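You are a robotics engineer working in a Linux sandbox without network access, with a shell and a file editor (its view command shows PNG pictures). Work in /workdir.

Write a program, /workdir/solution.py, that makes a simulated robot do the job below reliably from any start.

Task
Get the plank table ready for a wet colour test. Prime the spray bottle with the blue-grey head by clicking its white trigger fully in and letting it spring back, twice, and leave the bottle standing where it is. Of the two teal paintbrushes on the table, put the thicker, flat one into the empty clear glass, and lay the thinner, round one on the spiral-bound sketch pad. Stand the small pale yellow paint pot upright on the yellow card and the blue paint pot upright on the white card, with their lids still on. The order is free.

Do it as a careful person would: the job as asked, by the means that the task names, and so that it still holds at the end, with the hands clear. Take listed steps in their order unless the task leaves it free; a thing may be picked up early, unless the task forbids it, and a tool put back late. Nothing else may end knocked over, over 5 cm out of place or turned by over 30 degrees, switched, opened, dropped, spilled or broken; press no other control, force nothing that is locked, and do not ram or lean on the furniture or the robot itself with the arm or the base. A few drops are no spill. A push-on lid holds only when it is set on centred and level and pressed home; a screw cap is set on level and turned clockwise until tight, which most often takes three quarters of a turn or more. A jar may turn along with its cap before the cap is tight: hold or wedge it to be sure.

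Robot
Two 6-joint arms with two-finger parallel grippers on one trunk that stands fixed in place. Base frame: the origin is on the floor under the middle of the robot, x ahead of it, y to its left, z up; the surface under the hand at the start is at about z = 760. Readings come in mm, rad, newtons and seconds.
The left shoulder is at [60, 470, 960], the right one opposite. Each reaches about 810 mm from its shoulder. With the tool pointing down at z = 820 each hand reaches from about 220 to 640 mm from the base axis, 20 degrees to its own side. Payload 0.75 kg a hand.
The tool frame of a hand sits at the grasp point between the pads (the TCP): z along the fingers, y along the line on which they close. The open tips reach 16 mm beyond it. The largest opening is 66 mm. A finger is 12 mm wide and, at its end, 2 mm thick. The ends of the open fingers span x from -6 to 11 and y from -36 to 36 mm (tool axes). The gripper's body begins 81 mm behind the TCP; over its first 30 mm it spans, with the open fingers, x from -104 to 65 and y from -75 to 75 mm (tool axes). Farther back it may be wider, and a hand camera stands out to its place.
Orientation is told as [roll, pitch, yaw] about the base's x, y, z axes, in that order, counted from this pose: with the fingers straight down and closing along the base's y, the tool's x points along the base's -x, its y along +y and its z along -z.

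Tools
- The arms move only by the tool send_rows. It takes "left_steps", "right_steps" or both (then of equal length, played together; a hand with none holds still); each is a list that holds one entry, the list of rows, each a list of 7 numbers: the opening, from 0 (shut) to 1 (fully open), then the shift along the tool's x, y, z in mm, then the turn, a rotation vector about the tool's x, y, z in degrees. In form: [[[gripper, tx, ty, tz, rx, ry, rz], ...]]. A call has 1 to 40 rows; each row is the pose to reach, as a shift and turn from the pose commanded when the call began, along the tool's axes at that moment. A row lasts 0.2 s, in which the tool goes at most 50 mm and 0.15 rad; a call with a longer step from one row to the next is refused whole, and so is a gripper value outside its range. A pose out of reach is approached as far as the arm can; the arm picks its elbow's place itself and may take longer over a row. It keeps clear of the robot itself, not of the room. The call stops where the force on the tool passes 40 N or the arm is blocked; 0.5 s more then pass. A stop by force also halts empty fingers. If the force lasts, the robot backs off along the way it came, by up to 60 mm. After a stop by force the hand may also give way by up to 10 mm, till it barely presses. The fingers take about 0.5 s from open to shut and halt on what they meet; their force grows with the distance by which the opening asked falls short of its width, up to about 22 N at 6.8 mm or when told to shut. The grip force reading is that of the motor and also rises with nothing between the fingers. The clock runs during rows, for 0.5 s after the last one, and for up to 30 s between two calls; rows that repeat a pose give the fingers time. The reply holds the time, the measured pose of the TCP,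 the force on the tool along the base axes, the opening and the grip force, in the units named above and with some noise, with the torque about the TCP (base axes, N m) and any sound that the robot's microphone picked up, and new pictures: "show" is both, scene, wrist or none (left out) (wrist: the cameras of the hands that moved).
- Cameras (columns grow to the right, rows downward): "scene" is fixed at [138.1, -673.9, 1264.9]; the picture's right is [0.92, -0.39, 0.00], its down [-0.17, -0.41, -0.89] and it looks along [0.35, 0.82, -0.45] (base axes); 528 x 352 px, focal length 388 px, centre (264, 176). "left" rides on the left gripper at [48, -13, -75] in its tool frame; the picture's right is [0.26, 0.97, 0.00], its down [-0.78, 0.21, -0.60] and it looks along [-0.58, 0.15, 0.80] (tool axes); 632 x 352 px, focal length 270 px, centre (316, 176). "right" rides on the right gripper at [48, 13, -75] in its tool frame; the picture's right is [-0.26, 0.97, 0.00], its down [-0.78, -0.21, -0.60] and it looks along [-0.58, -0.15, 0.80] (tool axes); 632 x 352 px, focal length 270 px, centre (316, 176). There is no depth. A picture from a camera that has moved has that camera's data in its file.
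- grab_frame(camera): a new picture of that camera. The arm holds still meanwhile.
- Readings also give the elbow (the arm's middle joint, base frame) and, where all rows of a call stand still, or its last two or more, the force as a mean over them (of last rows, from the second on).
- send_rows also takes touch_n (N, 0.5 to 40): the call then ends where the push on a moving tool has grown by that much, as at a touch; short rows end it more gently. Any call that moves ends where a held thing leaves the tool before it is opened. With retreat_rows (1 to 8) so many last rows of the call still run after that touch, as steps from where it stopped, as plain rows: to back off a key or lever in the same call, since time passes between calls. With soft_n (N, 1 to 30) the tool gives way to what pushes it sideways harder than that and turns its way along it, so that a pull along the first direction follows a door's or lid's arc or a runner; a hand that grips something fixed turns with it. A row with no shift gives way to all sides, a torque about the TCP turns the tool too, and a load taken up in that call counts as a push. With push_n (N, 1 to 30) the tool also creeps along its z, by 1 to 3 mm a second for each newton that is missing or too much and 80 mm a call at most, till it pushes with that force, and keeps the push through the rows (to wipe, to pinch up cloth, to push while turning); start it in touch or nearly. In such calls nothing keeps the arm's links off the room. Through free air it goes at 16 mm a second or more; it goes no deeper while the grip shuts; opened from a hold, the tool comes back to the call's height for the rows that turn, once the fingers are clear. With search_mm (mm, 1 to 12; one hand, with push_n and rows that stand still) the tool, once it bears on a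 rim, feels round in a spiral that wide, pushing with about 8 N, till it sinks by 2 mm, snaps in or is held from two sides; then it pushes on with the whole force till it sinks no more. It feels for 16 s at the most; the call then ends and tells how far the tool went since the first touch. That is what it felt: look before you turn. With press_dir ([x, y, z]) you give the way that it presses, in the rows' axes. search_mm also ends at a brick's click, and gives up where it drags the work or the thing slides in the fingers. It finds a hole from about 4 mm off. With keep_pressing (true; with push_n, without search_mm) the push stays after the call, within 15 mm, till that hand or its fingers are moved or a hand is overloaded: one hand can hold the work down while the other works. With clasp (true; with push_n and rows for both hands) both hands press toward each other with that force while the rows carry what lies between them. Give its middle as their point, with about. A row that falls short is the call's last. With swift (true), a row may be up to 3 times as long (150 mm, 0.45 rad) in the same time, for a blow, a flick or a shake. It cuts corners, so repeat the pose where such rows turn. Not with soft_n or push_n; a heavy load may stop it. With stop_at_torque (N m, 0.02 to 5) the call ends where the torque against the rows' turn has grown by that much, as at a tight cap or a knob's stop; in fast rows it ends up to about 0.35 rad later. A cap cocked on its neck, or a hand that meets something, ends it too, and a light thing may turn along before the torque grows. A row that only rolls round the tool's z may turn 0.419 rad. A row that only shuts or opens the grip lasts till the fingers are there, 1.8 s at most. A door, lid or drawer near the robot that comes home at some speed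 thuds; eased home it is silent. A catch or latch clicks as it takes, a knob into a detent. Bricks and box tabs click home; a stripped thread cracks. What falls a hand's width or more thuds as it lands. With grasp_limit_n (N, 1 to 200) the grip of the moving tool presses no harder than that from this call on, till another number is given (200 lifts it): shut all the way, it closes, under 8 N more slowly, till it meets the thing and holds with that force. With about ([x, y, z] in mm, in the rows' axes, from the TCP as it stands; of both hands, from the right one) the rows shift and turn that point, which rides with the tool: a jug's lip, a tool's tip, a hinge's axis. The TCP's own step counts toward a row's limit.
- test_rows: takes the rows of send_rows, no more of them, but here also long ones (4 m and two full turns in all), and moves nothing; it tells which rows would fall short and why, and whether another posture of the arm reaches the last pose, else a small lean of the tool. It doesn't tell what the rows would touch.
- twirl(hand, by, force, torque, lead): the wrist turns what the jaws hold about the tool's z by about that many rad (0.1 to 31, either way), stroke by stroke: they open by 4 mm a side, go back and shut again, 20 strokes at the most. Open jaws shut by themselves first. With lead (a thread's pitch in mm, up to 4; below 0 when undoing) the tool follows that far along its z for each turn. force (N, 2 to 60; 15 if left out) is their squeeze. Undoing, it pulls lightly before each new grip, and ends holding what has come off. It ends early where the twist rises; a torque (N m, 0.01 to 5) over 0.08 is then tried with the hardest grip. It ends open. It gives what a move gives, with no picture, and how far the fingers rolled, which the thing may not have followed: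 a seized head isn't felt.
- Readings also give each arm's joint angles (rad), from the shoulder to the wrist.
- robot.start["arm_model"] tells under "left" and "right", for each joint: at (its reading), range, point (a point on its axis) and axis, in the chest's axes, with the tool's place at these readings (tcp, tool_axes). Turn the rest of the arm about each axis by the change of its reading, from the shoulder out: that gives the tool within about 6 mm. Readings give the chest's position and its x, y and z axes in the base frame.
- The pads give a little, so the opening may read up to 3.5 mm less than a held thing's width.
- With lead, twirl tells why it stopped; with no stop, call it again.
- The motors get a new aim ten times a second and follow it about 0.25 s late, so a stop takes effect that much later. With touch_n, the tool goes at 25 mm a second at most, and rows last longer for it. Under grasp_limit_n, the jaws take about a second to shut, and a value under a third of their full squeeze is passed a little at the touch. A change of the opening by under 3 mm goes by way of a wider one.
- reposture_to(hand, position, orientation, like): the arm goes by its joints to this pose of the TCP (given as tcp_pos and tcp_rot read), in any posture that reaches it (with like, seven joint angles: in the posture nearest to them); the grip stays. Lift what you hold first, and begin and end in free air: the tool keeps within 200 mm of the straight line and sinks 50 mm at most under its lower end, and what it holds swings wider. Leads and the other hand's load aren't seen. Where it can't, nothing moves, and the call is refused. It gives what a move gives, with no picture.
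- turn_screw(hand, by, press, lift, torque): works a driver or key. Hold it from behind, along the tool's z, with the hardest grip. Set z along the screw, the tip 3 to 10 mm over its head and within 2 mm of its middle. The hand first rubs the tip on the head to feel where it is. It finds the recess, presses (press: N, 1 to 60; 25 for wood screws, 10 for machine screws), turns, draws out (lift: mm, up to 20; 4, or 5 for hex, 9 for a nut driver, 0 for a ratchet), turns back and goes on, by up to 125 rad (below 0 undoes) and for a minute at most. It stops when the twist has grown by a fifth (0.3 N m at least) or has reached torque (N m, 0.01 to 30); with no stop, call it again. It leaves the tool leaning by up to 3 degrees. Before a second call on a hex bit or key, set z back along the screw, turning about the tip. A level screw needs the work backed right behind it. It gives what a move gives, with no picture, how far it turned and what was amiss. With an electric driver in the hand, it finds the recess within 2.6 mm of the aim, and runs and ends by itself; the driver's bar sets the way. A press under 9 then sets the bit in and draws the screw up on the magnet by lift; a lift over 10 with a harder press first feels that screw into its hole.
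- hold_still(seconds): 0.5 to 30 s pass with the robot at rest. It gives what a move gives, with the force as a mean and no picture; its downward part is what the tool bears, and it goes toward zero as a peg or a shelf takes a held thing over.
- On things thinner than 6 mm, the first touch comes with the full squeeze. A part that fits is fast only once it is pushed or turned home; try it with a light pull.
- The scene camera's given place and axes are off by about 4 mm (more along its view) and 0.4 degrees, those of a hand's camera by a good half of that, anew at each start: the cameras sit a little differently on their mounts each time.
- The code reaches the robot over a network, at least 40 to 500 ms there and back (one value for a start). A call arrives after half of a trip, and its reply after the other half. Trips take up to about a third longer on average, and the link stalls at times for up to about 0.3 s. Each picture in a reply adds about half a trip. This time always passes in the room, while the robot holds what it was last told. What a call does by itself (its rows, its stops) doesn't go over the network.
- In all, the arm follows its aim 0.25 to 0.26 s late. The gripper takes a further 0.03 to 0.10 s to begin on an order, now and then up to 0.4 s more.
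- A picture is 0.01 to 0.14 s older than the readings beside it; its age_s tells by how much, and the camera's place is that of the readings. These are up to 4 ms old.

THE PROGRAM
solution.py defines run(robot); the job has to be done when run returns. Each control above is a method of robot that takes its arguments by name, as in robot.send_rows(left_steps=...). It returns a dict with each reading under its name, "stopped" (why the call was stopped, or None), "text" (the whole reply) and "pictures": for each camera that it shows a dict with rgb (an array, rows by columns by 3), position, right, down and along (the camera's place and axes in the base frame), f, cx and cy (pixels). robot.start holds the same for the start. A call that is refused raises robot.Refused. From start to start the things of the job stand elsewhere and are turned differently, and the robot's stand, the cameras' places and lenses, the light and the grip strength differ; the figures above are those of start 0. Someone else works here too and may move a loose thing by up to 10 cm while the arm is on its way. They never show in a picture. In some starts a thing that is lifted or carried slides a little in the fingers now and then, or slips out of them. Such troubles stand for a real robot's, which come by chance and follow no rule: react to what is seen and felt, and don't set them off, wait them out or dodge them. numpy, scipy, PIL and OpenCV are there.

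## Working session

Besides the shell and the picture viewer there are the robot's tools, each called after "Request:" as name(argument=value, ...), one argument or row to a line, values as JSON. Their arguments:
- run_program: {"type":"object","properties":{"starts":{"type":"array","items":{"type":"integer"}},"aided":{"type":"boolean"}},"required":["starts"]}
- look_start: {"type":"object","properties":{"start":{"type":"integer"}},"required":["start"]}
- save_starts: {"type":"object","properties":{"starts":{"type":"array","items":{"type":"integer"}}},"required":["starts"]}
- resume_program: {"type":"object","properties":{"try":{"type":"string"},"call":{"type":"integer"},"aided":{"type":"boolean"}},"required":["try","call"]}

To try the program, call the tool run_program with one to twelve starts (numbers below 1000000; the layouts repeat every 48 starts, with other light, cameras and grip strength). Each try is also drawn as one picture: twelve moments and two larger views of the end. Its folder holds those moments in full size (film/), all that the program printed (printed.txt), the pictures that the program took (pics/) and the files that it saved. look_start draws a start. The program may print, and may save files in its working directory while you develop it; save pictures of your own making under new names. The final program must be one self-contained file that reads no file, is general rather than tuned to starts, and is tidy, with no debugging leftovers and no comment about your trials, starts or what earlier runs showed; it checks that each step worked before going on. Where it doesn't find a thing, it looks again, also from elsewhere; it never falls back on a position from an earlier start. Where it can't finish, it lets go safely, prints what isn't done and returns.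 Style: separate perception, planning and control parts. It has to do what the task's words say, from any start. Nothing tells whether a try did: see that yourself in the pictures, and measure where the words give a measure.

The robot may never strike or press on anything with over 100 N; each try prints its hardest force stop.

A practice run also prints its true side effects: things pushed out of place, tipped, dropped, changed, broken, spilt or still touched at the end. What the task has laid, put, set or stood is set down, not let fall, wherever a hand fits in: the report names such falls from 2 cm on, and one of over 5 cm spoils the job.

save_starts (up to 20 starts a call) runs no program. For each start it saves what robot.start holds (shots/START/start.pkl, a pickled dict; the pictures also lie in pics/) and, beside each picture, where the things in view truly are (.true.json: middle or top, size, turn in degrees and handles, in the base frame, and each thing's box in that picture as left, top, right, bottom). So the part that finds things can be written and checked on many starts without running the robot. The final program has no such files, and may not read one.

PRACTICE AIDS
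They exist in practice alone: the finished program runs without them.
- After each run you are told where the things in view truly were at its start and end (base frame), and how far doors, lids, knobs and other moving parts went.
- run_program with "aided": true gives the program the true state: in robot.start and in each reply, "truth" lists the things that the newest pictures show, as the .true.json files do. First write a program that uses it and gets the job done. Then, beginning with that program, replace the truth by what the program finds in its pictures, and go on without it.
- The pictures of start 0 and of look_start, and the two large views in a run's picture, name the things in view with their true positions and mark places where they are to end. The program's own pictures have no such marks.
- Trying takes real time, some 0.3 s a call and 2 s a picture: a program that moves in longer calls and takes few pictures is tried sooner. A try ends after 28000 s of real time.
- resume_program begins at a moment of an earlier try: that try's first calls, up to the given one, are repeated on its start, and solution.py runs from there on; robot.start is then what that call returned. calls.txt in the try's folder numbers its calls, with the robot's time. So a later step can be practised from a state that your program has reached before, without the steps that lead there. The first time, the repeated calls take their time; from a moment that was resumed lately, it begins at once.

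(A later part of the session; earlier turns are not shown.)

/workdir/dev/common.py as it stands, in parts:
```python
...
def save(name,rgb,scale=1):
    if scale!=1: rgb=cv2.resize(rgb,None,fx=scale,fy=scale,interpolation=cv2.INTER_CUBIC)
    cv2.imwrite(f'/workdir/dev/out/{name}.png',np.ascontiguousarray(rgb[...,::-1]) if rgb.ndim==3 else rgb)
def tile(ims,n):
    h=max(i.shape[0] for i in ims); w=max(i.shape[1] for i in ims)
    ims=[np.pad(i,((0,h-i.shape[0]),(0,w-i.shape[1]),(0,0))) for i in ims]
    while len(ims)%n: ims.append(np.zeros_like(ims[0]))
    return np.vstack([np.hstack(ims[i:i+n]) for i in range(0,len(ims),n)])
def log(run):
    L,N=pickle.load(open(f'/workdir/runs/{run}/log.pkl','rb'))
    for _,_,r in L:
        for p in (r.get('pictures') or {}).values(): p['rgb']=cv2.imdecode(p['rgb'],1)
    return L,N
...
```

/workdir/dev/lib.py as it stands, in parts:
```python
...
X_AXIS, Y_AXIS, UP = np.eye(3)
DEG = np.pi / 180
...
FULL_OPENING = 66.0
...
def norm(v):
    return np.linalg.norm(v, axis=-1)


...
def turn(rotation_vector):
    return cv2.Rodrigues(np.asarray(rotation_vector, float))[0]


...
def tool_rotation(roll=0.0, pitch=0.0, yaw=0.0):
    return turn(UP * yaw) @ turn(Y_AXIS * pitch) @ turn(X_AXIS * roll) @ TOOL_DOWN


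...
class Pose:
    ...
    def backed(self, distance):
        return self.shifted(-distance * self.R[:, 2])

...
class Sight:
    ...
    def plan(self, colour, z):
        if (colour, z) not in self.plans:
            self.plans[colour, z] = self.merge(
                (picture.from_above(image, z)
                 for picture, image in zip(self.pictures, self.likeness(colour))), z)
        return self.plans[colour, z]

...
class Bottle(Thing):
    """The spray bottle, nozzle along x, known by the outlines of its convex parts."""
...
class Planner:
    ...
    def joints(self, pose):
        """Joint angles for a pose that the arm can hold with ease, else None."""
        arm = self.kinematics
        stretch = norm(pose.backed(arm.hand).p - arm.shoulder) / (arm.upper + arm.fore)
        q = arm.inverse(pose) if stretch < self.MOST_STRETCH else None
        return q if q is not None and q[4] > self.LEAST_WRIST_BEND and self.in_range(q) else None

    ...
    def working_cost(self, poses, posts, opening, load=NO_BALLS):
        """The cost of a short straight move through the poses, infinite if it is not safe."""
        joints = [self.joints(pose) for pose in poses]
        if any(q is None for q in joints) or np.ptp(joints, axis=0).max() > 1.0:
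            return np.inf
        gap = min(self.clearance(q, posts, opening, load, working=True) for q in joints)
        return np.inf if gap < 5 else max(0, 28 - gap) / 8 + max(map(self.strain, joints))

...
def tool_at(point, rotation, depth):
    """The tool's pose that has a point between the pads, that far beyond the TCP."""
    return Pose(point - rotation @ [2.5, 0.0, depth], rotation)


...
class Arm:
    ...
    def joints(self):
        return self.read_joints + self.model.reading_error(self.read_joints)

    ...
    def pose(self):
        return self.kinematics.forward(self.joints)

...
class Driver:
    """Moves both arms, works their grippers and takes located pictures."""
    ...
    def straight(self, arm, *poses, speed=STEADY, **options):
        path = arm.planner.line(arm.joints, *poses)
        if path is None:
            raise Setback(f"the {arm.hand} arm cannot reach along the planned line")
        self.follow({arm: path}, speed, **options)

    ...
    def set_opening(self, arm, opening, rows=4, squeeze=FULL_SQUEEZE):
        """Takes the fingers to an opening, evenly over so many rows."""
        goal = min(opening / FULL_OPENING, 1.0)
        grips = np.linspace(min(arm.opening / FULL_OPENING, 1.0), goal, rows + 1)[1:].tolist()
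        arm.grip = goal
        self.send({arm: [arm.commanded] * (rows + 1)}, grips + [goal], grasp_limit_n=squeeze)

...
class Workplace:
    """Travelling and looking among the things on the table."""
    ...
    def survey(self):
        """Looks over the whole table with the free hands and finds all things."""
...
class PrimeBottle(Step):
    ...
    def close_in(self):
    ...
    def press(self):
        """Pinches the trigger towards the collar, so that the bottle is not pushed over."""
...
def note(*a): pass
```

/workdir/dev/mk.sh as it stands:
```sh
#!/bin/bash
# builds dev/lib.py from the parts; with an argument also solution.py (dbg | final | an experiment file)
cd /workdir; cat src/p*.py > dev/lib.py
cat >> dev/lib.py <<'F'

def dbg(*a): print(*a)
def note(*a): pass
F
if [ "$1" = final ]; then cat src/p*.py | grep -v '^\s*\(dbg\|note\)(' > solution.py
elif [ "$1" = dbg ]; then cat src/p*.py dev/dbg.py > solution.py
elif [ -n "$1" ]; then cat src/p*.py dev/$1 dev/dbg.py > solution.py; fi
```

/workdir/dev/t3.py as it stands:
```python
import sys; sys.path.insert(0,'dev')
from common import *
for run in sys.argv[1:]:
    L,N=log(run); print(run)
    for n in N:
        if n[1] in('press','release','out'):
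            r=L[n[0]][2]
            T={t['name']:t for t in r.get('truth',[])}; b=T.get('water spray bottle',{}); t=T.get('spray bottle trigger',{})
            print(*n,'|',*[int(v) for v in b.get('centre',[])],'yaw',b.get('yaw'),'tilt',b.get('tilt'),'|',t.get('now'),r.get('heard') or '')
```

Request:
run_program(
  starts=[10,0,14,12,18],
  aided=true,
)

```text
start 10: the program ran to its end; ended at 155 s after 53 calls; force stops 0; side effects: none; picture: runs/015_start10/film.png
truly, at the start (base frame, mm): spray bottle trigger middle [535.0, 128.0, 928.0], turned to -0.0 degrees (shut 0.0, open 20.0); flat paintbrush middle [502.0, 345.0, 767.0], turned -56.0 degrees; mixing glass middle [712.0, 228.0, 797.0], turned -134.0 degrees; round paintbrush middle [503.0, -180.0, 764.0], turned 143.0 degrees; sketch pad middle [609.0, -132.0, 769.0], turned -180.0 degrees; paint pot middle [500.0, 250.0, 770.0], turned 90.0 degrees; painting card middle [424.0, 299.0, 760.0], turned 85.0 degrees; paint pot middle [520.0, -40.0, 770.0], turned 90.0 degrees; painting card middle [428.0, -32.0, 760.0], turned 75.0 degrees; water spray bottle middle [535.0, 101.0, 864.0], turned 90.0 degrees; paint pot lid middle [500.0, 250.0, 781.0], turned 90.0 degrees; paint pot lid middle [520.0, -40.0, 781.0], turned 90.0 degrees; paint pot lid middle [470.0, -265.0, 781.0], turned -69.0 degrees; paint pot middle [470.0, -265.0, 770.0], turned -69.0 degrees; paint pot lid middle [505.0, -330.0, 781.0], turned -136.0 degrees; paint pot middle [505.0, -330.0, 770.0], turned -136.0 degrees
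truly, at the end (base frame, mm): spray bottle trigger middle [519.0, 124.0, 928.0], turned to -0.0 degrees (shut 0.0, open 20.0); flat paintbrush middle [502.0, 345.0, 767.0], turned -56.0 degrees; mixing glass middle [712.0, 228.0, 797.0], turned -134.0 degrees; round paintbrush middle [503.0, -180.0, 764.0], turned 143.0 degrees; sketch pad middle [609.0, -132.0, 769.0], turned -180.0 degrees; paint pot middle [500.0, 250.0, 770.0], turned 90.0 degrees; painting card middle [424.0, 299.0, 760.0], turned 85.0 degrees; paint pot middle [520.0, -40.0, 770.0], turned 90.0 degrees; painting card middle [428.0, -32.0, 760.0], turned 75.0 degrees; water spray bottle middle [525.0, 98.0, 864.0], turned 101.0 degrees; paint pot lid middle [520.0, -40.0, 781.0], turned 90.0 degrees; paint pot lid middle [500.0, 250.0, 781.0], turned 90.0 degrees; top page middle [610.0, -130.0, 772.0], turned to -0.0 degrees (shut 0.0, open 182.0); ink pad middle [465.0, -545.0, 766.0], turned 94.0 degrees; paint pot lid middle [500.0, -450.0, 781.0], turned 90.0 degrees; paint pot lid middle [475.0, -390.0, 781.0], turned 157.0 degrees
truly, parts that move: spray bottle trigger turns from 0 (shut) to 20 (open) degrees: -0 at the start, -0 to 20 on the way, -0 at the end; top page turns from 0 (shut) to 182 (open) degrees: -0 at the start, -0 to -0 on the way, -0 at the end
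cpu 44.4

start 0: the program ran to its end; ended at 174 s after 65 calls; force stops 0; side effects: none; picture: runs/015_start0/film.png
truly, at the start (base frame, mm): spray bottle trigger middle [485.0, 78.0, 928.0], turned to -0.0 degrees (shut 0.0, open 20.0); flat paintbrush middle [375.0, 290.0, 767.0], turned -90.0 degrees; mixing glass middle [572.0, 73.0, 797.0], turned 6.0 degrees; round paintbrush middle [395.0, -220.0, 764.0], turned -21.0 degrees; sketch pad middle [657.0, -101.0, 769.0], turned -173.0 degrees; paint pot middle [450.0, 200.0, 770.0], turned 90.0 degrees; painting card middle [373.0, 102.0, 760.0], turned 96.0 degrees; paint pot middle [470.0, -90.0, 770.0], turned 90.0 degrees; painting card middle [379.0, -89.0, 760.0], turned -100.0 degrees; paint pot lid middle [470.0, -90.0, 781.0], turned 90.0 degrees; water spray bottle middle [485.0, 51.0, 864.0], turned 90.0 degrees; paint pot lid middle [420.0, -315.0, 781.0], turned -69.0 degrees; paint pot middle [420.0, -315.0, 770.0], turned -69.0 degrees; paint pot lid middle [455.0, -380.0, 781.0], turned -136.0 degrees; paint pot middle [455.0, -380.0, 770.0], turned -136.0 degrees; paint pot lid middle [425.0, -440.0, 781.0], turned 157.0 degrees
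truly, at the end (base frame, mm): spray bottle trigger middle [451.0, 73.0, 928.0], turned to -0.0 degrees (shut 0.0, open 20.0); flat paintbrush middle [375.0, 290.0, 767.0], turned -90.0 degrees; mixing glass middle [572.0, 73.0, 797.0], turned 6.0 degrees; round paintbrush middle [395.0, -220.0, 764.0], turned -21.0 degrees; sketch pad middle [657.0, -101.0, 769.0], turned -173.0 degrees; painting card middle [373.0, 102.0, 760.0], turned 96.0 degrees; paint pot middle [470.0, -90.0, 770.0], turned 90.0 degrees; painting card middle [379.0, -89.0, 760.0], turned -100.0 degrees; water spray bottle middle [464.0, 50.0, 864.0], turned 119.0 degrees; paint pot lid middle [470.0, -90.0, 781.0], turned 90.0 degrees; paint pot lid middle [450.0, -500.0, 781.0], turned 90.0 degrees; paint pot lid middle [425.0, -440.0, 781.0], turned 157.0 degrees; ink pad middle [415.0, -595.0, 766.0], turned 94.0 degrees; paint pot middle [425.0, -440.0, 770.0], turned 157.0 degrees; top page middle [658.0, -98.0, 772.0], turned to -0.0 degrees (shut 0.0, open 182.0); paint pot lid middle [455.0, -380.0, 781.0], turned -136.0 degrees
truly, parts that move: spray bottle trigger turns from 0 (shut) to 20 (open) degrees: -0 at the start, -0 to 20 on the way, -0 at the end; top page turns from 0 (shut) to 182 (open) degrees: -0 at the start, -0 to -0 on the way, -0 at the end
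cpu 50.6

start 14: the program ran to its end; ended at 139 s after 53 calls; force stops 0; side effects: none; picture: runs/015_start14/film.png
truly, at the start (base frame, mm): spray bottle trigger middle [485.0, -22.0, 928.0], turned to -0.0 degrees (shut 0.0, open 20.0); flat paintbrush middle [448.0, 206.0, 767.0], turned -42.0 degrees; mixing glass middle [532.0, 54.0, 797.0], turned 91.0 degrees; round paintbrush middle [453.0, -330.0, 764.0], turned 143.0 degrees; sketch pad middle [559.0, -282.0, 769.0], turned -180.0 degrees; paint pot middle [450.0, 100.0, 770.0], turned 90.0 degrees; painting card middle [390.0, 80.0, 760.0], turned 90.0 degrees; paint pot middle [470.0, -190.0, 770.0], turned 90.0 degrees; painting card middle [390.0, -200.0, 760.0], turned 90.0 degrees; paint pot lid middle [450.0, 100.0, 781.0], turned 90.0 degrees; water spray bottle middle [485.0, -49.0, 864.0], turned 90.0 degrees; paint pot lid middle [470.0, -190.0, 781.0], turned 90.0 degrees; paint pot lid middle [420.0, -415.0, 781.0], turned -69.0 degrees; paint pot middle [420.0, -415.0, 770.0], turned -69.0 degrees; top page middle [560.0, -280.0, 772.0], turned to -0.0 degrees (shut 0.0, open 182.0)
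truly, at the end (base frame, mm): spray bottle trigger middle [482.0, -25.0, 928.0], turned to -0.0 degrees (shut 0.0, open 20.0); flat paintbrush middle [448.0, 206.0, 767.0], turned -42.0 degrees; mixing glass middle [532.0, 54.0, 797.0], turned 91.0 degrees; round paintbrush middle [453.0, -330.0, 764.0], turned 143.0 degrees; sketch pad middle [559.0, -282.0, 769.0], turned -180.0 degrees; paint pot middle [450.0, 100.0, 770.0], turned 90.0 degrees; painting card middle [390.0, 80.0, 760.0], turned 90.0 degrees; paint pot middle [470.0, -190.0, 770.0], turned 90.0 degrees; painting card middle [390.0, -200.0, 760.0], turned 90.0 degrees; water spray bottle middle [483.0, -51.0, 864.0], turned 91.0 degrees; paint pot lid middle [470.0, -190.0, 781.0], turned 90.0 degrees; paint pot lid middle [450.0, 100.0, 781.0], turned 90.0 degrees; top page middle [560.0, -280.0, 772.0], turned to -0.0 degrees (shut 0.0, open 182.0); paint pot lid middle [420.0, -415.0, 781.0], turned -69.0 degrees; paint pot middle [420.0, -415.0, 770.0], turned -69.0 degrees; coloured pencil middle [811.0, -51.0, 764.0], turned -178.0 degrees
truly, parts that move: spray bottle trigger turns from 0 (shut) to 20 (open) degrees: -0 at the start, -0 to 20 on the way, -0 at the end; top page turns from 0 (shut) to 182 (open) degrees: -0 at the start, -0 to -0 on the way, -0 at the end
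cpu 44.5

start 12: the program ran to its end; ended at 164 s after 60 calls; force stops 0; side effects: none; picture: runs/015_start12/film.png
truly, at the start (base frame, mm): spray bottle trigger middle [485.0, 78.0, 928.0], turned to -0.0 degrees (shut 0.0, open 20.0); flat paintbrush middle [528.0, 317.0, 767.0], turned 168.0 degrees; mixing glass middle [583.0, 215.0, 797.0], turned -23.0 degrees; round paintbrush middle [354.0, -279.0, 764.0], turned 93.0 degrees; sketch pad middle [620.0, -147.0, 769.0], turned 179.0 degrees; paint pot middle [450.0, 200.0, 770.0], turned 90.0 degrees; painting card middle [390.0, 180.0, 760.0], turned 90.0 degrees; paint pot middle [470.0, -90.0, 770.0], turned 90.0 degrees; painting card middle [390.0, -100.0, 760.0], turned 90.0 degrees; paint pot lid middle [470.0, -90.0, 781.0], turned 90.0 degrees; water spray bottle middle [485.0, 51.0, 864.0], turned 90.0 degrees; paint pot lid middle [420.0, -315.0, 781.0], turned -69.0 degrees; paint pot middle [420.0, -315.0, 770.0], turned -69.0 degrees; paint pot lid middle [450.0, 200.0, 781.0], turned 90.0 degrees; paint pot lid middle [455.0, -380.0, 781.0], turned -136.0 degrees; paint pot middle [455.0, -380.0, 770.0], turned -136.0 degrees
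truly, at the end (base frame, mm): spray bottle trigger middle [479.0, 73.0, 928.0], turned to -0.0 degrees (shut 0.0, open 20.0); flat paintbrush middle [528.0, 317.0, 767.0], turned 168.0 degrees; mixing glass middle [583.0, 215.0, 797.0], turned -23.0 degrees; round paintbrush middle [354.0, -279.0, 764.0], turned 93.0 degrees; sketch pad middle [620.0, -147.0, 769.0], turned 179.0 degrees; paint pot middle [450.0, 200.0, 770.0], turned 90.0 degrees; painting card middle [390.0, 180.0, 760.0], turned 90.0 degrees; paint pot middle [470.0, -90.0, 770.0], turned 90.0 degrees; painting card middle [390.0, -100.0, 760.0], turned 90.0 degrees; water spray bottle middle [481.0, 47.0, 864.0], turned 93.0 degrees; paint pot lid middle [470.0, -90.0, 781.0], turned 90.0 degrees; paint pot lid middle [450.0, 200.0, 781.0], turned 90.0 degrees; paint pot lid middle [450.0, -500.0, 781.0], turned 90.0 degrees; paint pot lid middle [425.0, -440.0, 781.0], turned 157.0 degrees; paint pot middle [450.0, -500.0, 770.0], turned 90.0 degrees; ink pad middle [415.0, -595.0, 766.0], turned 94.0 degrees
truly, parts that move: spray bottle trigger turns from 0 (shut) to 20 (open) degrees: -0 at the start, -0 to 20 on the way, -0 at the end; top page turns from 0 (shut) to 182 (open) degrees: -0 at the start, -0 to -0 on the way, -0 at the end
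cpu 45.6

start 18: the program ran to its end; ended at 185 s after 59 calls; force stops 0; side effects: none; picture: runs/015_start18/film.png
truly, at the start (base frame, mm): spray bottle trigger middle [535.0, 28.0, 928.0], turned to -0.0 degrees (shut 0.0, open 20.0); flat paintbrush middle [544.0, 241.0, 767.0], turned -90.0 degrees; mixing glass middle [669.0, 212.0, 797.0], turned -130.0 degrees; round paintbrush middle [450.0, -277.0, 764.0], turned 170.0 degrees; sketch pad middle [671.0, -185.0, 769.0], turned -171.0 degrees; paint pot middle [500.0, 150.0, 770.0], turned 90.0 degrees; painting card middle [440.0, 130.0, 760.0], turned 90.0 degrees; paint pot middle [520.0, -140.0, 770.0], turned 90.0 degrees; painting card middle [440.0, -150.0, 760.0], turned 90.0 degrees; paint pot lid middle [500.0, 150.0, 781.0], turned 90.0 degrees; water spray bottle middle [535.0, 1.0, 864.0], turned 90.0 degrees; paint pot lid middle [520.0, -140.0, 781.0], turned 90.0 degrees; paint pot lid middle [470.0, -365.0, 781.0], turned -69.0 degrees; paint pot middle [470.0, -365.0, 770.0], turned -69.0 degrees; paint pot lid middle [505.0, -430.0, 781.0], turned -136.0 degrees; paint pot middle [505.0, -430.0, 770.0], turned -136.0 degrees
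truly, at the end (base frame, mm): spray bottle trigger middle [533.0, 25.0, 928.0], turned to -0.0 degrees (shut 0.0, open 20.0); flat paintbrush middle [544.0, 241.0, 767.0], turned -90.0 degrees; mixing glass middle [669.0, 212.0, 797.0], turned -130.0 degrees; round paintbrush middle [450.0, -277.0, 764.0], turned 170.0 degrees; sketch pad middle [671.0, -185.0, 769.0], turned -171.0 degrees; paint pot middle [500.0, 150.0, 770.0], turned 90.0 degrees; painting card middle [440.0, 130.0, 760.0], turned 90.0 degrees; paint pot middle [520.0, -140.0, 770.0], turned 90.0 degrees; painting card middle [440.0, -150.0, 760.0], turned 90.0 degrees; water spray bottle middle [533.0, -2.0, 864.0], turned 91.0 degrees; paint pot lid middle [520.0, -140.0, 781.0], turned 90.0 degrees; paint pot lid middle [500.0, 150.0, 781.0], turned 90.0 degrees; top page middle [672.0, -182.0, 772.0], turned to -0.0 degrees (shut 0.0, open 182.0); paint pot lid middle [470.0, -365.0, 781.0], turned -69.0 degrees; paint pot middle [470.0, -365.0, 770.0], turned -69.0 degrees; coloured pencil middle [861.0, -1.0, 764.0], turned -178.0 degrees
truly, parts that move: spray bottle trigger turns from 0 (shut) to 20 (open) degrees: -0 at the start, -0 to 20 on the way, -0 at the end; top page turns from 0 (shut) to 182 (open) degrees: -0 at the start, -0 to -0 on the way, -0 at the end
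cpu 45.3
```

```bash
cd /workdir; python3 dev/t3.py $(cd runs; ls -d 015_*) | cut -c1-140
```

```text
015_start0
34 press 25 49.3 20.9 | 485 58 864 yaw 90.0 tilt 0 | 20.0 click
35 release 66.1 | 484 53 864 yaw 91.0 tilt 0 | -0.0 
37 press 25 48.3 17.9 | 483 58 864 yaw 91.0 tilt 0 | 20.0 click
38 release 65.9 | 482 53 864 yaw 94.0 tilt 0 | -0.0 
39 out 65.9 | 477 53 864 yaw 101.0 tilt 0 | -0.0 
50 press 25 49.1 19.8 | 475 57 865 yaw 101.0 tilt 1 | 20.0 click
51 release 66.0 | 474 50 864 yaw 106.0 tilt 0 | -0.0 
53 out 66.0 | 474 50 864 yaw 106.0 tilt 0 | -0.0 
63 press 25 48.4 18.5 | 471 56 865 yaw 106.0 tilt 1 | 20.0 click
64 release 66.1 | 470 52 864 yaw 110.0 tilt 0 | -0.0 
65 out 66.1 | 464 50 864 yaw 119.0 tilt 0 | -0.0 
015_start10
32 press 25 49.6 22.8 | 535 105 864 yaw 89.0 tilt 1 | 20.0 click
33 release 66.1 | 535 98 864 yaw 91.0 tilt 0 | -0.0 
35 press 25 48.3 19.5 | 533 106 865 yaw 92.0 tilt 1 | 20.0 click
36 release 66.1 | 530 101 864 yaw 95.0 tilt 0 | -0.0 
37 out 66.1 | 530 101 864 yaw 96.0 tilt 0 | -0.0 
48 press 25 49.4 22.4 | 530 105 864 yaw 94.0 tilt 0 | 20.0 click
49 release 66.0 | 530 98 864 yaw 97.0 tilt 0 | -0.0 
51 press 25 47.6 22.2 | 526 107 866 yaw 98.0 tilt 2 | 20.0 click
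52 release 65.7 | 525 98 864 yaw 101.0 tilt 0 | -0.0 
53 out 65.7 | 525 98 864 yaw 101.0 tilt 0 | -0.0 
015_start12
34 press 25 49.7 22.6 | 486 56 864 yaw 88.0 tilt 0 | 20.0 click
35 release 65.9 | 485 48 864 yaw 90.0 tilt 0 | -0.0 
37 press 25 47.7 21.0 | 484 55 864 yaw 90.0 tilt 0 | 20.0 click
38 release 66.0 | 482 49 864 yaw 93.0 tilt 0 | -0.0 
39 out 66.0 | 482 49 864 yaw 93.0 tilt 0 | -0.0 
55 press 25 48.9 21.7 | 481 54 864 yaw 91.0 tilt 1 | 20.0 click
56 release 66.0 | 481 47 864 yaw 93.0 tilt 0 | -0.0 
58 press 25 48.7 22.5 | 480 54 864 yaw 92.0 tilt 1 | 20.0 click
59 release 65.8 | 481 47 864 yaw 93.0 tilt 0 | -0.0 
60 out 65.8 | 481 47 864 yaw 93.0 tilt 0 | -0.0 
015_start14
32 press 25 49.8 22.7 | 486 -44 864 yaw 88.0 tilt 1 | 20.0 click
33 release 65.9 | 484 -49 864 yaw 91.0 tilt 0 | -0.0 
35 press 25 49.0 22.9 | 484 -43 864 yaw 89.0 tilt 0 | 20.0 click
36 release 65.9 | 483 -49 864 yaw 91.0 tilt 0 | -0.0 
37 out 65.9 | 483 -49 864 yaw 91.0 tilt 0 | -0.0 
48 press 25 49.5 23.0 | 484 -44 864 yaw 89.0 tilt 0 | 20.0 click
49 release 65.7 | 483 -51 864 yaw 91.0 tilt 0 | -0.0 
51 press 25 49.5 22.7 | 483 -45 864 yaw 89.0 tilt 1 | 20.0 click
52 release 65.7 | 483 -51 864 yaw 91.0 tilt 0 | -0.0 
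53 out 65.6 | 483 -51 864 yaw 91.0 tilt 0 | -0.0 
015_start18
36 press 25 49.5 22.8 | 535 7 864 yaw 88.0 tilt 0 | 20.0 click
37 release 66.1 | 535 -1 864 yaw 91.0 tilt 0 | -0.0 
39 press 25 48.4 21.0 | 535 7 864 yaw 90.0 tilt 0 | 20.0 click
40 release 65.6 | 534 0 864 yaw 91.0 tilt 0 | -0.0 
42 out 65.6 | 534 0 864 yaw 91.0 tilt 0 | -0.0 
53 press 25 49.2 24.4 | 534 5 864 yaw 89.0 tilt 1 | 20.0 click
54 release 66.0 | 534 -2 864 yaw 92.0 tilt 0 | -0.0 
56 press 25 49.4 23.5 | 534 4 864 yaw 90.0 tilt 1 | 20.0 click
57 release 66.1 | 533 -2 864 yaw 91.0 tilt 0 | -0.0 
59 out 66.1 | 533 -2 864 yaw 91.0 tilt 0 | -0.0 
```

```bash
cd /workdir; python3 - <<'E'
import sys; sys.path.insert(0,'dev')
from common import *
ims=[]
for run,cs,h in (('015_start0',(33,34,35,37,38),'left'),('015_start18',(35,36,37,39,40),'left')):
    L,N=log(run)
    ims+=[list(L[c][2]['pictures'].values())[0]['rgb'][40:260,190:440] for c in cs]
    print([(c,L[c][2].get(h+'_tcp_pos')) for c in cs])
save('a',tile(ims,5),1.2)
E
grep "at bottle\|found spray" runs/015_start{0,18}/dbg.txt | cut -c1-140
```

```text
[(33, [481.7, 67.4, 908.6]), (34, [482.1, 67.2, 908.1]), (35, [482.6, 67.6, 907.8]), (37, [483.0, 67.5, 907.3]), (38, [483.4, 67.8, 907.6])]
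[(35, [335.9, 522.7, 1052.7]), (36, [335.8, 522.7, 1052.8]), (37, [335.8, 522.7, 1052.9]), (39, [335.7, 522.7, 1053.1]), (40, [335.6, 522.7, 1053.2])]
runs/015_start0/dbg.txt:[24]   found spray bottle (array([483. ,  41.2, 760. ]), 90, 'moved', array([2. , 2.4, 0. ]))
runs/015_start0/dbg.txt:[28]   found spray bottle (array([484. ,  42.8, 760. ]), 90, 'moved', array([1. , 1.5, 0. ]))
runs/015_start0/dbg.txt:[30]   found spray bottle (array([483.,  43., 760.]), 88, 'moved', array([-1. ,  0.2,  0. ]))
runs/015_start0/dbg.txt:[33]   at bottle [ 0.6 -1.7  0.5]
runs/015_start0/dbg.txt:[36]   found spray bottle (array([482. ,  45.5, 760. ]), 90, 'moved', array([-1. ,  2.5,  0. ]))
runs/015_start0/dbg.txt:[42]   found spray bottle (array([476.1,  44.9, 760. ]), 100, 'moved', array([-5.9, -0.6,  0. ]))
runs/015_start0/dbg.txt:[44]   found spray bottle (array([478.,  45., 760.]), 100, 'moved', array([1.9, 0.1, 0. ]))
runs/015_start0/dbg.txt:[46]   found spray bottle (array([477.1,  44.9, 760. ]), 98, 'moved', array([-0.9, -0.1,  0. ]))
runs/015_start0/dbg.txt:[49]   at bottle [1.3 0.2 0.4]
runs/015_start0/dbg.txt:[52]   found spray bottle (array([474.9,  43. , 760. ]), 104, 'moved', array([-2.2, -1.9,  0. ]))
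runs/015_start0/dbg.txt:[55]   found spray bottle (array([474.1,  42.4, 760. ]), 105, 'moved', array([-0.8, -0.6,  0. ]))
runs/015_start0/dbg.txt:[57]   found spray bottle (array([476.,  43., 760.]), 104, 'moved', array([1.9, 0.6, 0. ]))
runs/015_start0/dbg.txt:[59]   found spray bottle (array([475. ,  42.4, 760. ]), 104, 'moved', array([-1. , -0.6,  0. ]))
runs/015_start0/dbg.txt:[62]   at bottle [-0.4 -0.9  0.9]
runs/015_start18/dbg.txt:[23]   found spray bottle (array([534.4, -12.5, 760. ]), 91, 'moved', array([-0.4, -0.5,  0. ]))
runs/015_start18/dbg.txt:[29]   found spray bottle (array([534.4, -12.8, 760. ]), 90, 'moved', array([ 0. , -0.2,  0. ]))
runs/015_start18/dbg.txt:[31]   found spray bottle (array([534.6, -12.6, 760. ]), 90, 'moved', array([0.2, 0.1, 0. ]))
runs/015_start18/dbg.txt:[35]   at bottle [1.4 0.  0.3]
runs/015_start18/dbg.txt:[38]   found spray bottle (array([534.2, -14.6, 760. ]), 90, 'moved', array([-0.4, -2. ,  0. ]))
runs/015_start18/dbg.txt:[45]   found spray bottle (array([533.1, -13.5, 760. ]), 91, 'moved', array([-1.1,  1.1,  0. ]))
runs/015_start18/dbg.txt:[48]   found spray bottle (array([533.6, -14. , 760. ]), 91, 'moved', array([ 0.5, -0.5,  0. ]))
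runs/015_start18/dbg.txt:[50]   found spray bottle (array([533.5, -14. , 760. ]), 91, 'moved', array([-0.1,  0. ,  0. ]))
runs/015_start18/dbg.txt:[52]   at bottle [ 0.  -0.2  0. ]
runs/015_start18/dbg.txt:[55]   found spray bottle (array([533. , -16.1, 760. ]), 90, 'moved', array([-0.5, -2.1,  0. ]))
```

View /workdir/dev/out/a.png

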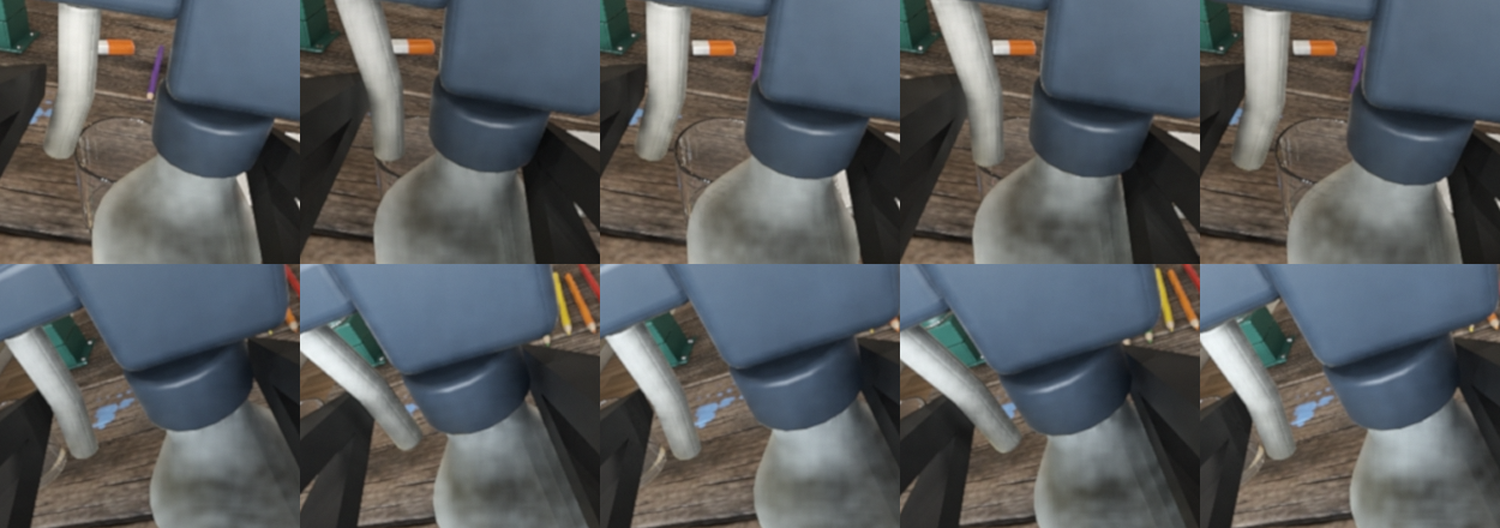

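```bash
cd /workdir; cat > dev/x_press.py <<'E'

def run(robot):
    global _SHOW
    place = Workplace(robot)
    place.survey()
    step = PrimeBottle("prime", place)
    driver = place.driver
    b = place.scene.bottle
    rng = np.random.default_rng(int(abs(robot.start['left_tcp_pos'][0]) * 10))
    half = int(rng.integers(2))
    designs = [d for d in product((0, 1), repeat=4) if sum(d) % 2 == half]
    rng.shuffle(designs)
    for d in designs:
        slant, depth, height, roll = (5, 10)[d[0]], (3.5, 6.5)[d[1]], (165, 167.5)[d[2]], (7, 13)[d[3]]
        def best_grip(planner, start, posts):
            if planner.model.hand != 'left': return np.inf, None
            point = np.array([(Bottle.COLLAR_BACK + 45.3) / 2, 0, height - 33 * np.sin(roll * DEG)])
            options = []
            for side, tilt in product((1, -1), (8, 14)):
                rotation = (turn(Y_AXIS * -roll * DEG) @ tool_rotation(0, (tilt - 90) * DEG, side * (90 - slant) * DEG) @ turn(UP * np.pi))
                grip = tool_at(point, rotation, depth)
                tool = b.pose @ grip
                cost = planner.working_cost([tool.backed(60), tool], posts, FULL_OPENING)
                if cost < np.inf:
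                    options.append((cost + tilt / 6 + 0.2 * norm(planner.joints(tool) - start), grip))
            return min(options, key=lambda option: option[0], default=(np.inf, None))
        step.plan.best_grip = best_grip
        _SHOW = None
        try:
            step.close_in()
        except Setback as e:
            print(e); continue
        arm = step.arm
        _SHOW = 'wrist'
        driver.set_opening(arm, 66, 1)
        note("cfg", slant, depth, height, roll)
        for k in range(2):
            try: step.press()
            except Setback as e: print(e)
        driver.straight(arm, arm.pose.backed(step.plan.APPROACH), speed=Driver.SLOW)
        note("out", arm.opening)
E
cat > dev/t4.py <<'E'
import sys; sys.path.insert(0,'dev')
from common import *
rows=[]
for run in sys.argv[1:]:
    L,N=log(run); cur=None
    for n in N:
        if n[1] in('cfg','press','release','out'):
            r=L[n[0]][2]
            T={t['name']:t for t in r.get('truth',[])}; b=T.get('water spray bottle',{}); t=T.get('spray bottle trigger',{})
            if not b: continue
            v=np.array([*b['centre'][:2],b['yaw']])
            if n[1]=='cfg': cur=[n[2:],run,v,'']; rows.append(cur)
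            elif n[1]=='press': cur[3]+=' P%.1f/%s(%+d)'%(n[3],t.get('now'),(v-cur[2])[2])
            else: cur[3]+=' %s %+d,%+d,%+d°'%(n[1][0],*(v-cur[2]))
for r in sorted(rows,key=lambda r:r[0]): print(r[0],r[1][4:],r[3])
E
dev/mk.sh x_press.py
```

```text
(no output)
```

Request:
run_program(
  starts=[10,0,12,3],
  aided=true,
)

```text
start 10: the program ran to its end; ended at 421 s after 155 calls; force stops 0; side effects: none; picture: runs/016_start10/film.png
truly, at the start (base frame, mm): spray bottle trigger middle [535.0, 128.0, 928.0], turned to -0.0 degrees (shut 0.0, open 20.0); flat paintbrush middle [502.0, 345.0, 767.0], turned -56.0 degrees; mixing glass middle [712.0, 228.0, 797.0], turned -134.0 degrees; round paintbrush middle [503.0, -180.0, 764.0], turned 143.0 degrees; sketch pad middle [609.0, -132.0, 769.0], turned -180.0 degrees; paint pot middle [500.0, 250.0, 770.0], turned 90.0 degrees; painting card middle [424.0, 299.0, 760.0], turned 85.0 degrees; paint pot middle [520.0, -40.0, 770.0], turned 90.0 degrees; painting card middle [428.0, -32.0, 760.0], turned 75.0 degrees; water spray bottle middle [535.0, 101.0, 864.0], turned 90.0 degrees; paint pot lid middle [500.0, 250.0, 781.0], turned 90.0 degrees; paint pot lid middle [520.0, -40.0, 781.0], turned 90.0 degrees; paint pot lid middle [470.0, -265.0, 781.0], turned -69.0 degrees; paint pot middle [470.0, -265.0, 770.0], turned -69.0 degrees; paint pot lid middle [505.0, -330.0, 781.0], turned -136.0 degrees; paint pot middle [505.0, -330.0, 770.0], turned -136.0 degrees
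truly, at the end (base frame, mm): spray bottle trigger middle [517.0, 127.0, 928.0], turned to -0.0 degrees (shut 0.0, open 20.0); flat paintbrush middle [502.0, 345.0, 767.0], turned -56.0 degrees; mixing glass middle [712.0, 228.0, 797.0], turned -134.0 degrees; round paintbrush middle [503.0, -180.0, 764.0], turned 143.0 degrees; sketch pad middle [609.0, -132.0, 769.0], turned -180.0 degrees; paint pot middle [500.0, 250.0, 770.0], turned 90.0 degrees; painting card middle [424.0, 299.0, 760.0], turned 85.0 degrees; paint pot middle [520.0, -40.0, 770.0], turned 90.0 degrees; painting card middle [428.0, -32.0, 760.0], turned 75.0 degrees; water spray bottle middle [518.0, 101.0, 864.0], turned 92.0 degrees; paint pot lid middle [520.0, -40.0, 781.0], turned 90.0 degrees; paint pot lid middle [500.0, 250.0, 781.0], turned 90.0 degrees; top page middle [610.0, -130.0, 772.0], turned to -0.0 degrees (shut 0.0, open 182.0); ink pad middle [465.0, -545.0, 766.0], turned 94.0 degrees; paint pot lid middle [500.0, -450.0, 781.0], turned 90.0 degrees; paint pot lid middle [475.0, -390.0, 781.0], turned 157.0 degrees
truly, parts that move: spray bottle trigger turns from 0 (shut) to 20 (open) degrees: -0 at the start, -0 to 20 on the way, -0 at the end; top page turns from 0 (shut) to 182 (open) degrees: -0 at the start, -0 to -0 on the way, -0 at the end
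cpu 78.8

start 0: the program ran to its end; ended at 957 s after 317 calls; force stops 0; side effects: mister tipped; mister was pushed out of place; picture: runs/016_start0/film.png
truly, at the start (base frame, mm): spray bottle trigger middle [485.0, 78.0, 928.0], turned to -0.0 degrees (shut 0.0, open 20.0); flat paintbrush middle [375.0, 290.0, 767.0], turned -90.0 degrees; mixing glass middle [572.0, 73.0, 797.0], turned 6.0 degrees; round paintbrush middle [395.0, -220.0, 764.0], turned -21.0 degrees; sketch pad middle [657.0, -101.0, 769.0], turned -173.0 degrees; paint pot middle [450.0, 200.0, 770.0], turned 90.0 degrees; painting card middle [373.0, 102.0, 760.0], turned 96.0 degrees; paint pot middle [470.0, -90.0, 770.0], turned 90.0 degrees; painting card middle [379.0, -89.0, 760.0], turned -100.0 degrees; paint pot lid middle [470.0, -90.0, 781.0], turned 90.0 degrees; water spray bottle middle [485.0, 51.0, 864.0], turned 90.0 degrees; paint pot lid middle [420.0, -315.0, 781.0], turned -69.0 degrees; paint pot middle [420.0, -315.0, 770.0], turned -69.0 degrees; paint pot lid middle [455.0, -380.0, 781.0], turned -136.0 degrees; paint pot middle [455.0, -380.0, 770.0], turned -136.0 degrees; paint pot lid middle [425.0, -440.0, 781.0], turned 157.0 degrees
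truly, at the end (base frame, mm): spray bottle trigger middle [512.0, 63.0, 825.0], turned to -0.0 degrees (shut 0.0, open 20.0); flat paintbrush middle [375.0, 290.0, 767.0], turned -90.0 degrees; mixing glass middle [572.0, 73.0, 797.0], turned 6.0 degrees; round paintbrush middle [395.0, -220.0, 764.0], turned -21.0 degrees; sketch pad middle [657.0, -101.0, 769.0], turned -173.0 degrees; painting card middle [369.0, 110.0, 760.0], turned 97.0 degrees; paint pot middle [470.0, -90.0, 770.0], turned 90.0 degrees; painting card middle [379.0, -89.0, 760.0], turned -100.0 degrees; paint pot lid middle [420.0, -315.0, 781.0], turned -69.0 degrees; paint pot lid middle [455.0, -380.0, 781.0], turned -136.0 degrees; paint pot middle [420.0, -315.0, 770.0], turned -69.0 degrees; paint pot lid middle [450.0, 200.0, 781.0], turned 90.0 degrees; paint pot lid middle [425.0, -440.0, 781.0], turned 157.0 degrees; paint pot middle [425.0, -440.0, 770.0], turned 157.0 degrees; water spray bottle middle [455.0, 96.0, 803.0], turned 46.0 degrees; paint pot lid middle [450.0, -500.0, 781.0], turned 90.0 degrees
truly, parts that move: spray bottle trigger turns from 0 (shut) to 20 (open) degrees: -0 at the start, -0 to 20 on the way, -0 at the end; top page turns from 0 (shut) to 182 (open) degrees: -0 at the start, -0 to -0 on the way, -0 at the end
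the spray bottle is not to be seen
the spray bottle is not to be seen
the spray bottle is not to be seen
the spray bottle is not to be seen
cpu 404.8

start 12: the program ran to its end; ended at 305 s after 130 calls; force stops 0; side effects: none; picture: runs/016_start12/film.png
truly, at the start (base frame, mm): spray bottle trigger middle [485.0, 78.0, 928.0], turned to -0.0 degrees (shut 0.0, open 20.0); flat paintbrush middle [528.0, 317.0, 767.0], turned 168.0 degrees; mixing glass middle [583.0, 215.0, 797.0], turned -23.0 degrees; round paintbrush middle [354.0, -279.0, 764.0], turned 93.0 degrees; sketch pad middle [620.0, -147.0, 769.0], turned 179.0 degrees; paint pot middle [450.0, 200.0, 770.0], turned 90.0 degrees; painting card middle [390.0, 180.0, 760.0], turned 90.0 degrees; paint pot middle [470.0, -90.0, 770.0], turned 90.0 degrees; painting card middle [390.0, -100.0, 760.0], turned 90.0 degrees; paint pot lid middle [470.0, -90.0, 781.0], turned 90.0 degrees; water spray bottle middle [485.0, 51.0, 864.0], turned 90.0 degrees; paint pot lid middle [420.0, -315.0, 781.0], turned -69.0 degrees; paint pot middle [420.0, -315.0, 770.0], turned -69.0 degrees; paint pot lid middle [450.0, 200.0, 781.0], turned 90.0 degrees; paint pot lid middle [455.0, -380.0, 781.0], turned -136.0 degrees; paint pot middle [455.0, -380.0, 770.0], turned -136.0 degrees
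truly, at the end (base frame, mm): spray bottle trigger middle [467.0, 88.0, 928.0], turned to -0.0 degrees (shut 0.0, open 20.0); flat paintbrush middle [528.0, 317.0, 767.0], turned 168.0 degrees; mixing glass middle [583.0, 215.0, 797.0], turned -23.0 degrees; round paintbrush middle [354.0, -279.0, 764.0], turned 93.0 degrees; sketch pad middle [620.0, -147.0, 769.0], turned 179.0 degrees; paint pot middle [450.0, 200.0, 770.0], turned 90.0 degrees; painting card middle [390.0, 180.0, 760.0], turned 90.0 degrees; paint pot middle [470.0, -90.0, 770.0], turned 90.0 degrees; painting card middle [390.0, -100.0, 760.0], turned 90.0 degrees; water spray bottle middle [470.0, 61.0, 864.0], turned 96.0 degrees; paint pot lid middle [470.0, -90.0, 781.0], turned 90.0 degrees; paint pot lid middle [450.0, 200.0, 781.0], turned 90.0 degrees; paint pot lid middle [450.0, -500.0, 781.0], turned 90.0 degrees; paint pot lid middle [425.0, -440.0, 781.0], turned 157.0 degrees; paint pot middle [450.0, -500.0, 770.0], turned 90.0 degrees; ink pad middle [415.0, -595.0, 766.0], turned 94.0 degrees
truly, parts that move: spray bottle trigger turns from 0 (shut) to 20 (open) degrees: -0 at the start, -0 to 20 on the way, -0 at the end; top page turns from 0 (shut) to 182 (open) degrees: -0 at the start, -0 to -0 on the way, -0 at the end
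no hand can work on the spray bottle
cpu 74.5

start 3: the program ran to its end; ended at 281 s after 101 calls; force stops 0; side effects: mister was pushed out of place; picture: runs/016_start3/film.png
truly, at the start (base frame, mm): spray bottle trigger middle [535.0, 78.0, 928.0], turned to -0.0 degrees (shut 0.0, open 20.0); flat paintbrush middle [478.0, 283.0, 767.0], turned -1.0 degrees; mixing glass middle [634.0, 226.0, 797.0], turned -118.0 degrees; round paintbrush middle [503.0, -230.0, 764.0], turned 143.0 degrees; sketch pad middle [609.0, -182.0, 769.0], turned -180.0 degrees; paint pot middle [500.0, 200.0, 770.0], turned 90.0 degrees; painting card middle [440.0, 180.0, 760.0], turned 90.0 degrees; paint pot middle [520.0, -90.0, 770.0], turned 90.0 degrees; painting card middle [431.0, -82.0, 760.0], turned 93.0 degrees; water spray bottle middle [535.0, 51.0, 864.0], turned 90.0 degrees; paint pot lid middle [520.0, -90.0, 781.0], turned 90.0 degrees; paint pot lid middle [500.0, 200.0, 781.0], turned 90.0 degrees; paint pot lid middle [470.0, -315.0, 781.0], turned -69.0 degrees; paint pot middle [470.0, -315.0, 770.0], turned -69.0 degrees; top page middle [610.0, -180.0, 772.0], turned to -0.0 degrees (shut 0.0, open 182.0); paint pot lid middle [505.0, -380.0, 781.0], turned -136.0 degrees
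truly, at the end (base frame, mm): spray bottle trigger middle [493.0, 72.0, 928.0], turned to -0.0 degrees (shut 0.0, open 20.0); flat paintbrush middle [478.0, 283.0, 767.0], turned -1.0 degrees; mixing glass middle [634.0, 226.0, 797.0], turned -118.0 degrees; round paintbrush middle [503.0, -230.0, 764.0], turned 143.0 degrees; sketch pad middle [609.0, -182.0, 769.0], turned -180.0 degrees; paint pot middle [500.0, 200.0, 770.0], turned 90.0 degrees; painting card middle [440.0, 180.0, 760.0], turned 90.0 degrees; paint pot middle [520.0, -90.0, 770.0], turned 90.0 degrees; painting card middle [431.0, -82.0, 760.0], turned 93.0 degrees; water spray bottle middle [507.0, 50.0, 864.0], turned 123.0 degrees; paint pot lid middle [500.0, 200.0, 781.0], turned 90.0 degrees; paint pot lid middle [475.0, -440.0, 781.0], turned 157.0 degrees; paint pot lid middle [520.0, -90.0, 781.0], turned 90.0 degrees; paint pot lid middle [500.0, -500.0, 781.0], turned 90.0 degrees; ink pad middle [465.0, -595.0, 766.0], turned 94.0 degrees; paint pot middle [475.0, -440.0, 770.0], turned 157.0 degrees
truly, parts that move: spray bottle trigger turns from 0 (shut) to 20 (open) degrees: -0 at the start, -0 to 20 on the way, -0 at the end; top page turns from 0 (shut) to 182 (open) degrees: -0 at the start, -0 to -0 on the way, -0 at the end
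no hand can work on the spray bottle
no hand can work on the spray bottle
no hand can work on the spray bottle
no hand can work on the spray bottle
no hand can work on the spray bottle
no hand can work on the spray bottle
cpu 93.9
```

```bash
cd /workdir; python3 dev/t4.py $(cd runs; ls -d 016_*) | cut -c1-160
```

```text
(5, 3.5, 165, 7) start10  P49.7/20.0(+0) r +0,-4,+1° P48.4/20.0(+2) r -2,-2,+3° o -2,-2,+3°
(5, 3.5, 165, 7) start12  P49.6/20.0(-1) r +1,-2,+1° P48.4/20.0(+2) r -2,-2,+5° o -2,-2,+5°
(5, 3.5, 165, 13) start0  P48.8/20.0(-1) r -2,+1,+2° P48.1/20.0(+2) r -4,+3,+4° o -27,-1,+37°
(5, 3.5, 167.5, 13) start10  P50.1/20.0(-1) r +0,+4,-1° P49.6/20.0(-4) r -1,+2,-1° o -1,+2,-1°
(5, 3.5, 167.5, 13) start12  P49.8/20.0(-1) r +0,+3,-1° P49.4/20.0(-4) r +1,+0,-2° o +1,+0,-2°
(5, 6.5, 165, 13) start10  P48.7/20.0(-1) r +0,+1,+0° P48.8/20.0(-2) r +0,-1,+0° o +0,-1,+0°
(5, 6.5, 167.5, 7) start10  P49.8/20.0(-1) r -1,+0,+0° P49.4/20.0(-2) r -3,+3,+0° o -3,+4,+0°
(5, 6.5, 167.5, 7) start12  P50.2/20.0(-2) r +0,-1,+0° P49.4/20.0(-3) r -1,+2,-1° o -3,+2,+3°
(10, 3.5, 165, 7) start0  P48.8/20.0(-2) r +1,-3,-2° P47.6/20.0(-4) r +0,-4,-1° o +0,-5,-3°
(10, 3.5, 165, 13) start10  P48.3/20.0(-5) r -1,+2,-1° P48.2/20.0(-6) r -2,+0,+0° o -2,+0,+0°
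(10, 3.5, 165, 13) start12  P48.6/20.0(-2) r +0,+3,-1° P47.7/20.0(-6) r +1,+4,-6° o -2,+6,-1°
(10, 3.5, 167.5, 7) start10  P49.5/20.0(-3) r -1,+0,+0° P48.6/20.0(-3) r -3,-1,+0° o -3,-1,+0°
(10, 3.5, 167.5, 7) start12  P49.9/20.0(-3) r -1,-1,+0° P49.0/20.0(-2) r -3,-1,+1° o -3,-1,+1°
(10, 3.5, 167.5, 13) start0  P48.0/20.0(-4) r -3,+3,+0° P47.6/20.0(-4) r -2,+4,-2° o -12,+10,+10°
(10, 3.5, 167.5, 13) start3  P49.3/20.0(-3) r -3,+3,+1° P48.7/20.0(-1) r -5,+2,+5° o -24,-1,+30°
(10, 6.5, 165, 7) start10  P49.3/20.0(-3) r +0,-5,+0° P48.8/20.0(-3) r -3,-3,+0° o -3,-3,+0°
(10, 6.5, 165, 7) start12  P49.8/20.0(-3) r -1,+0,+0° P49.8/20.0(-2) r -2,+1,+0° o -2,+1,+0°
(10, 6.5, 167.5, 7) start0  P49.0/20.0(-3) r -2,+3,+1° P48.8/20.0(-2) r -1,+0,+1° o -1,+0,+1°
(10, 6.5, 167.5, 7) start3  P49.6/20.0(-3) r -3,+3,+2° P50.0/20.0(+0) r -4,+0,+3° o -4,+0,+3°
(10, 6.5, 167.5, 13) start10  P49.7/20.0(-3) r -1,+3,-1° P48.9/20.0(-5) r -3,+1,+0° o -3,+1,+0°
(10, 6.5, 167.5, 13) start12  P49.6/20.0(-3) r -2,+2,+0° P48.9/20.0(-3) r -2,+3,-2° o -4,+4,+0°
```

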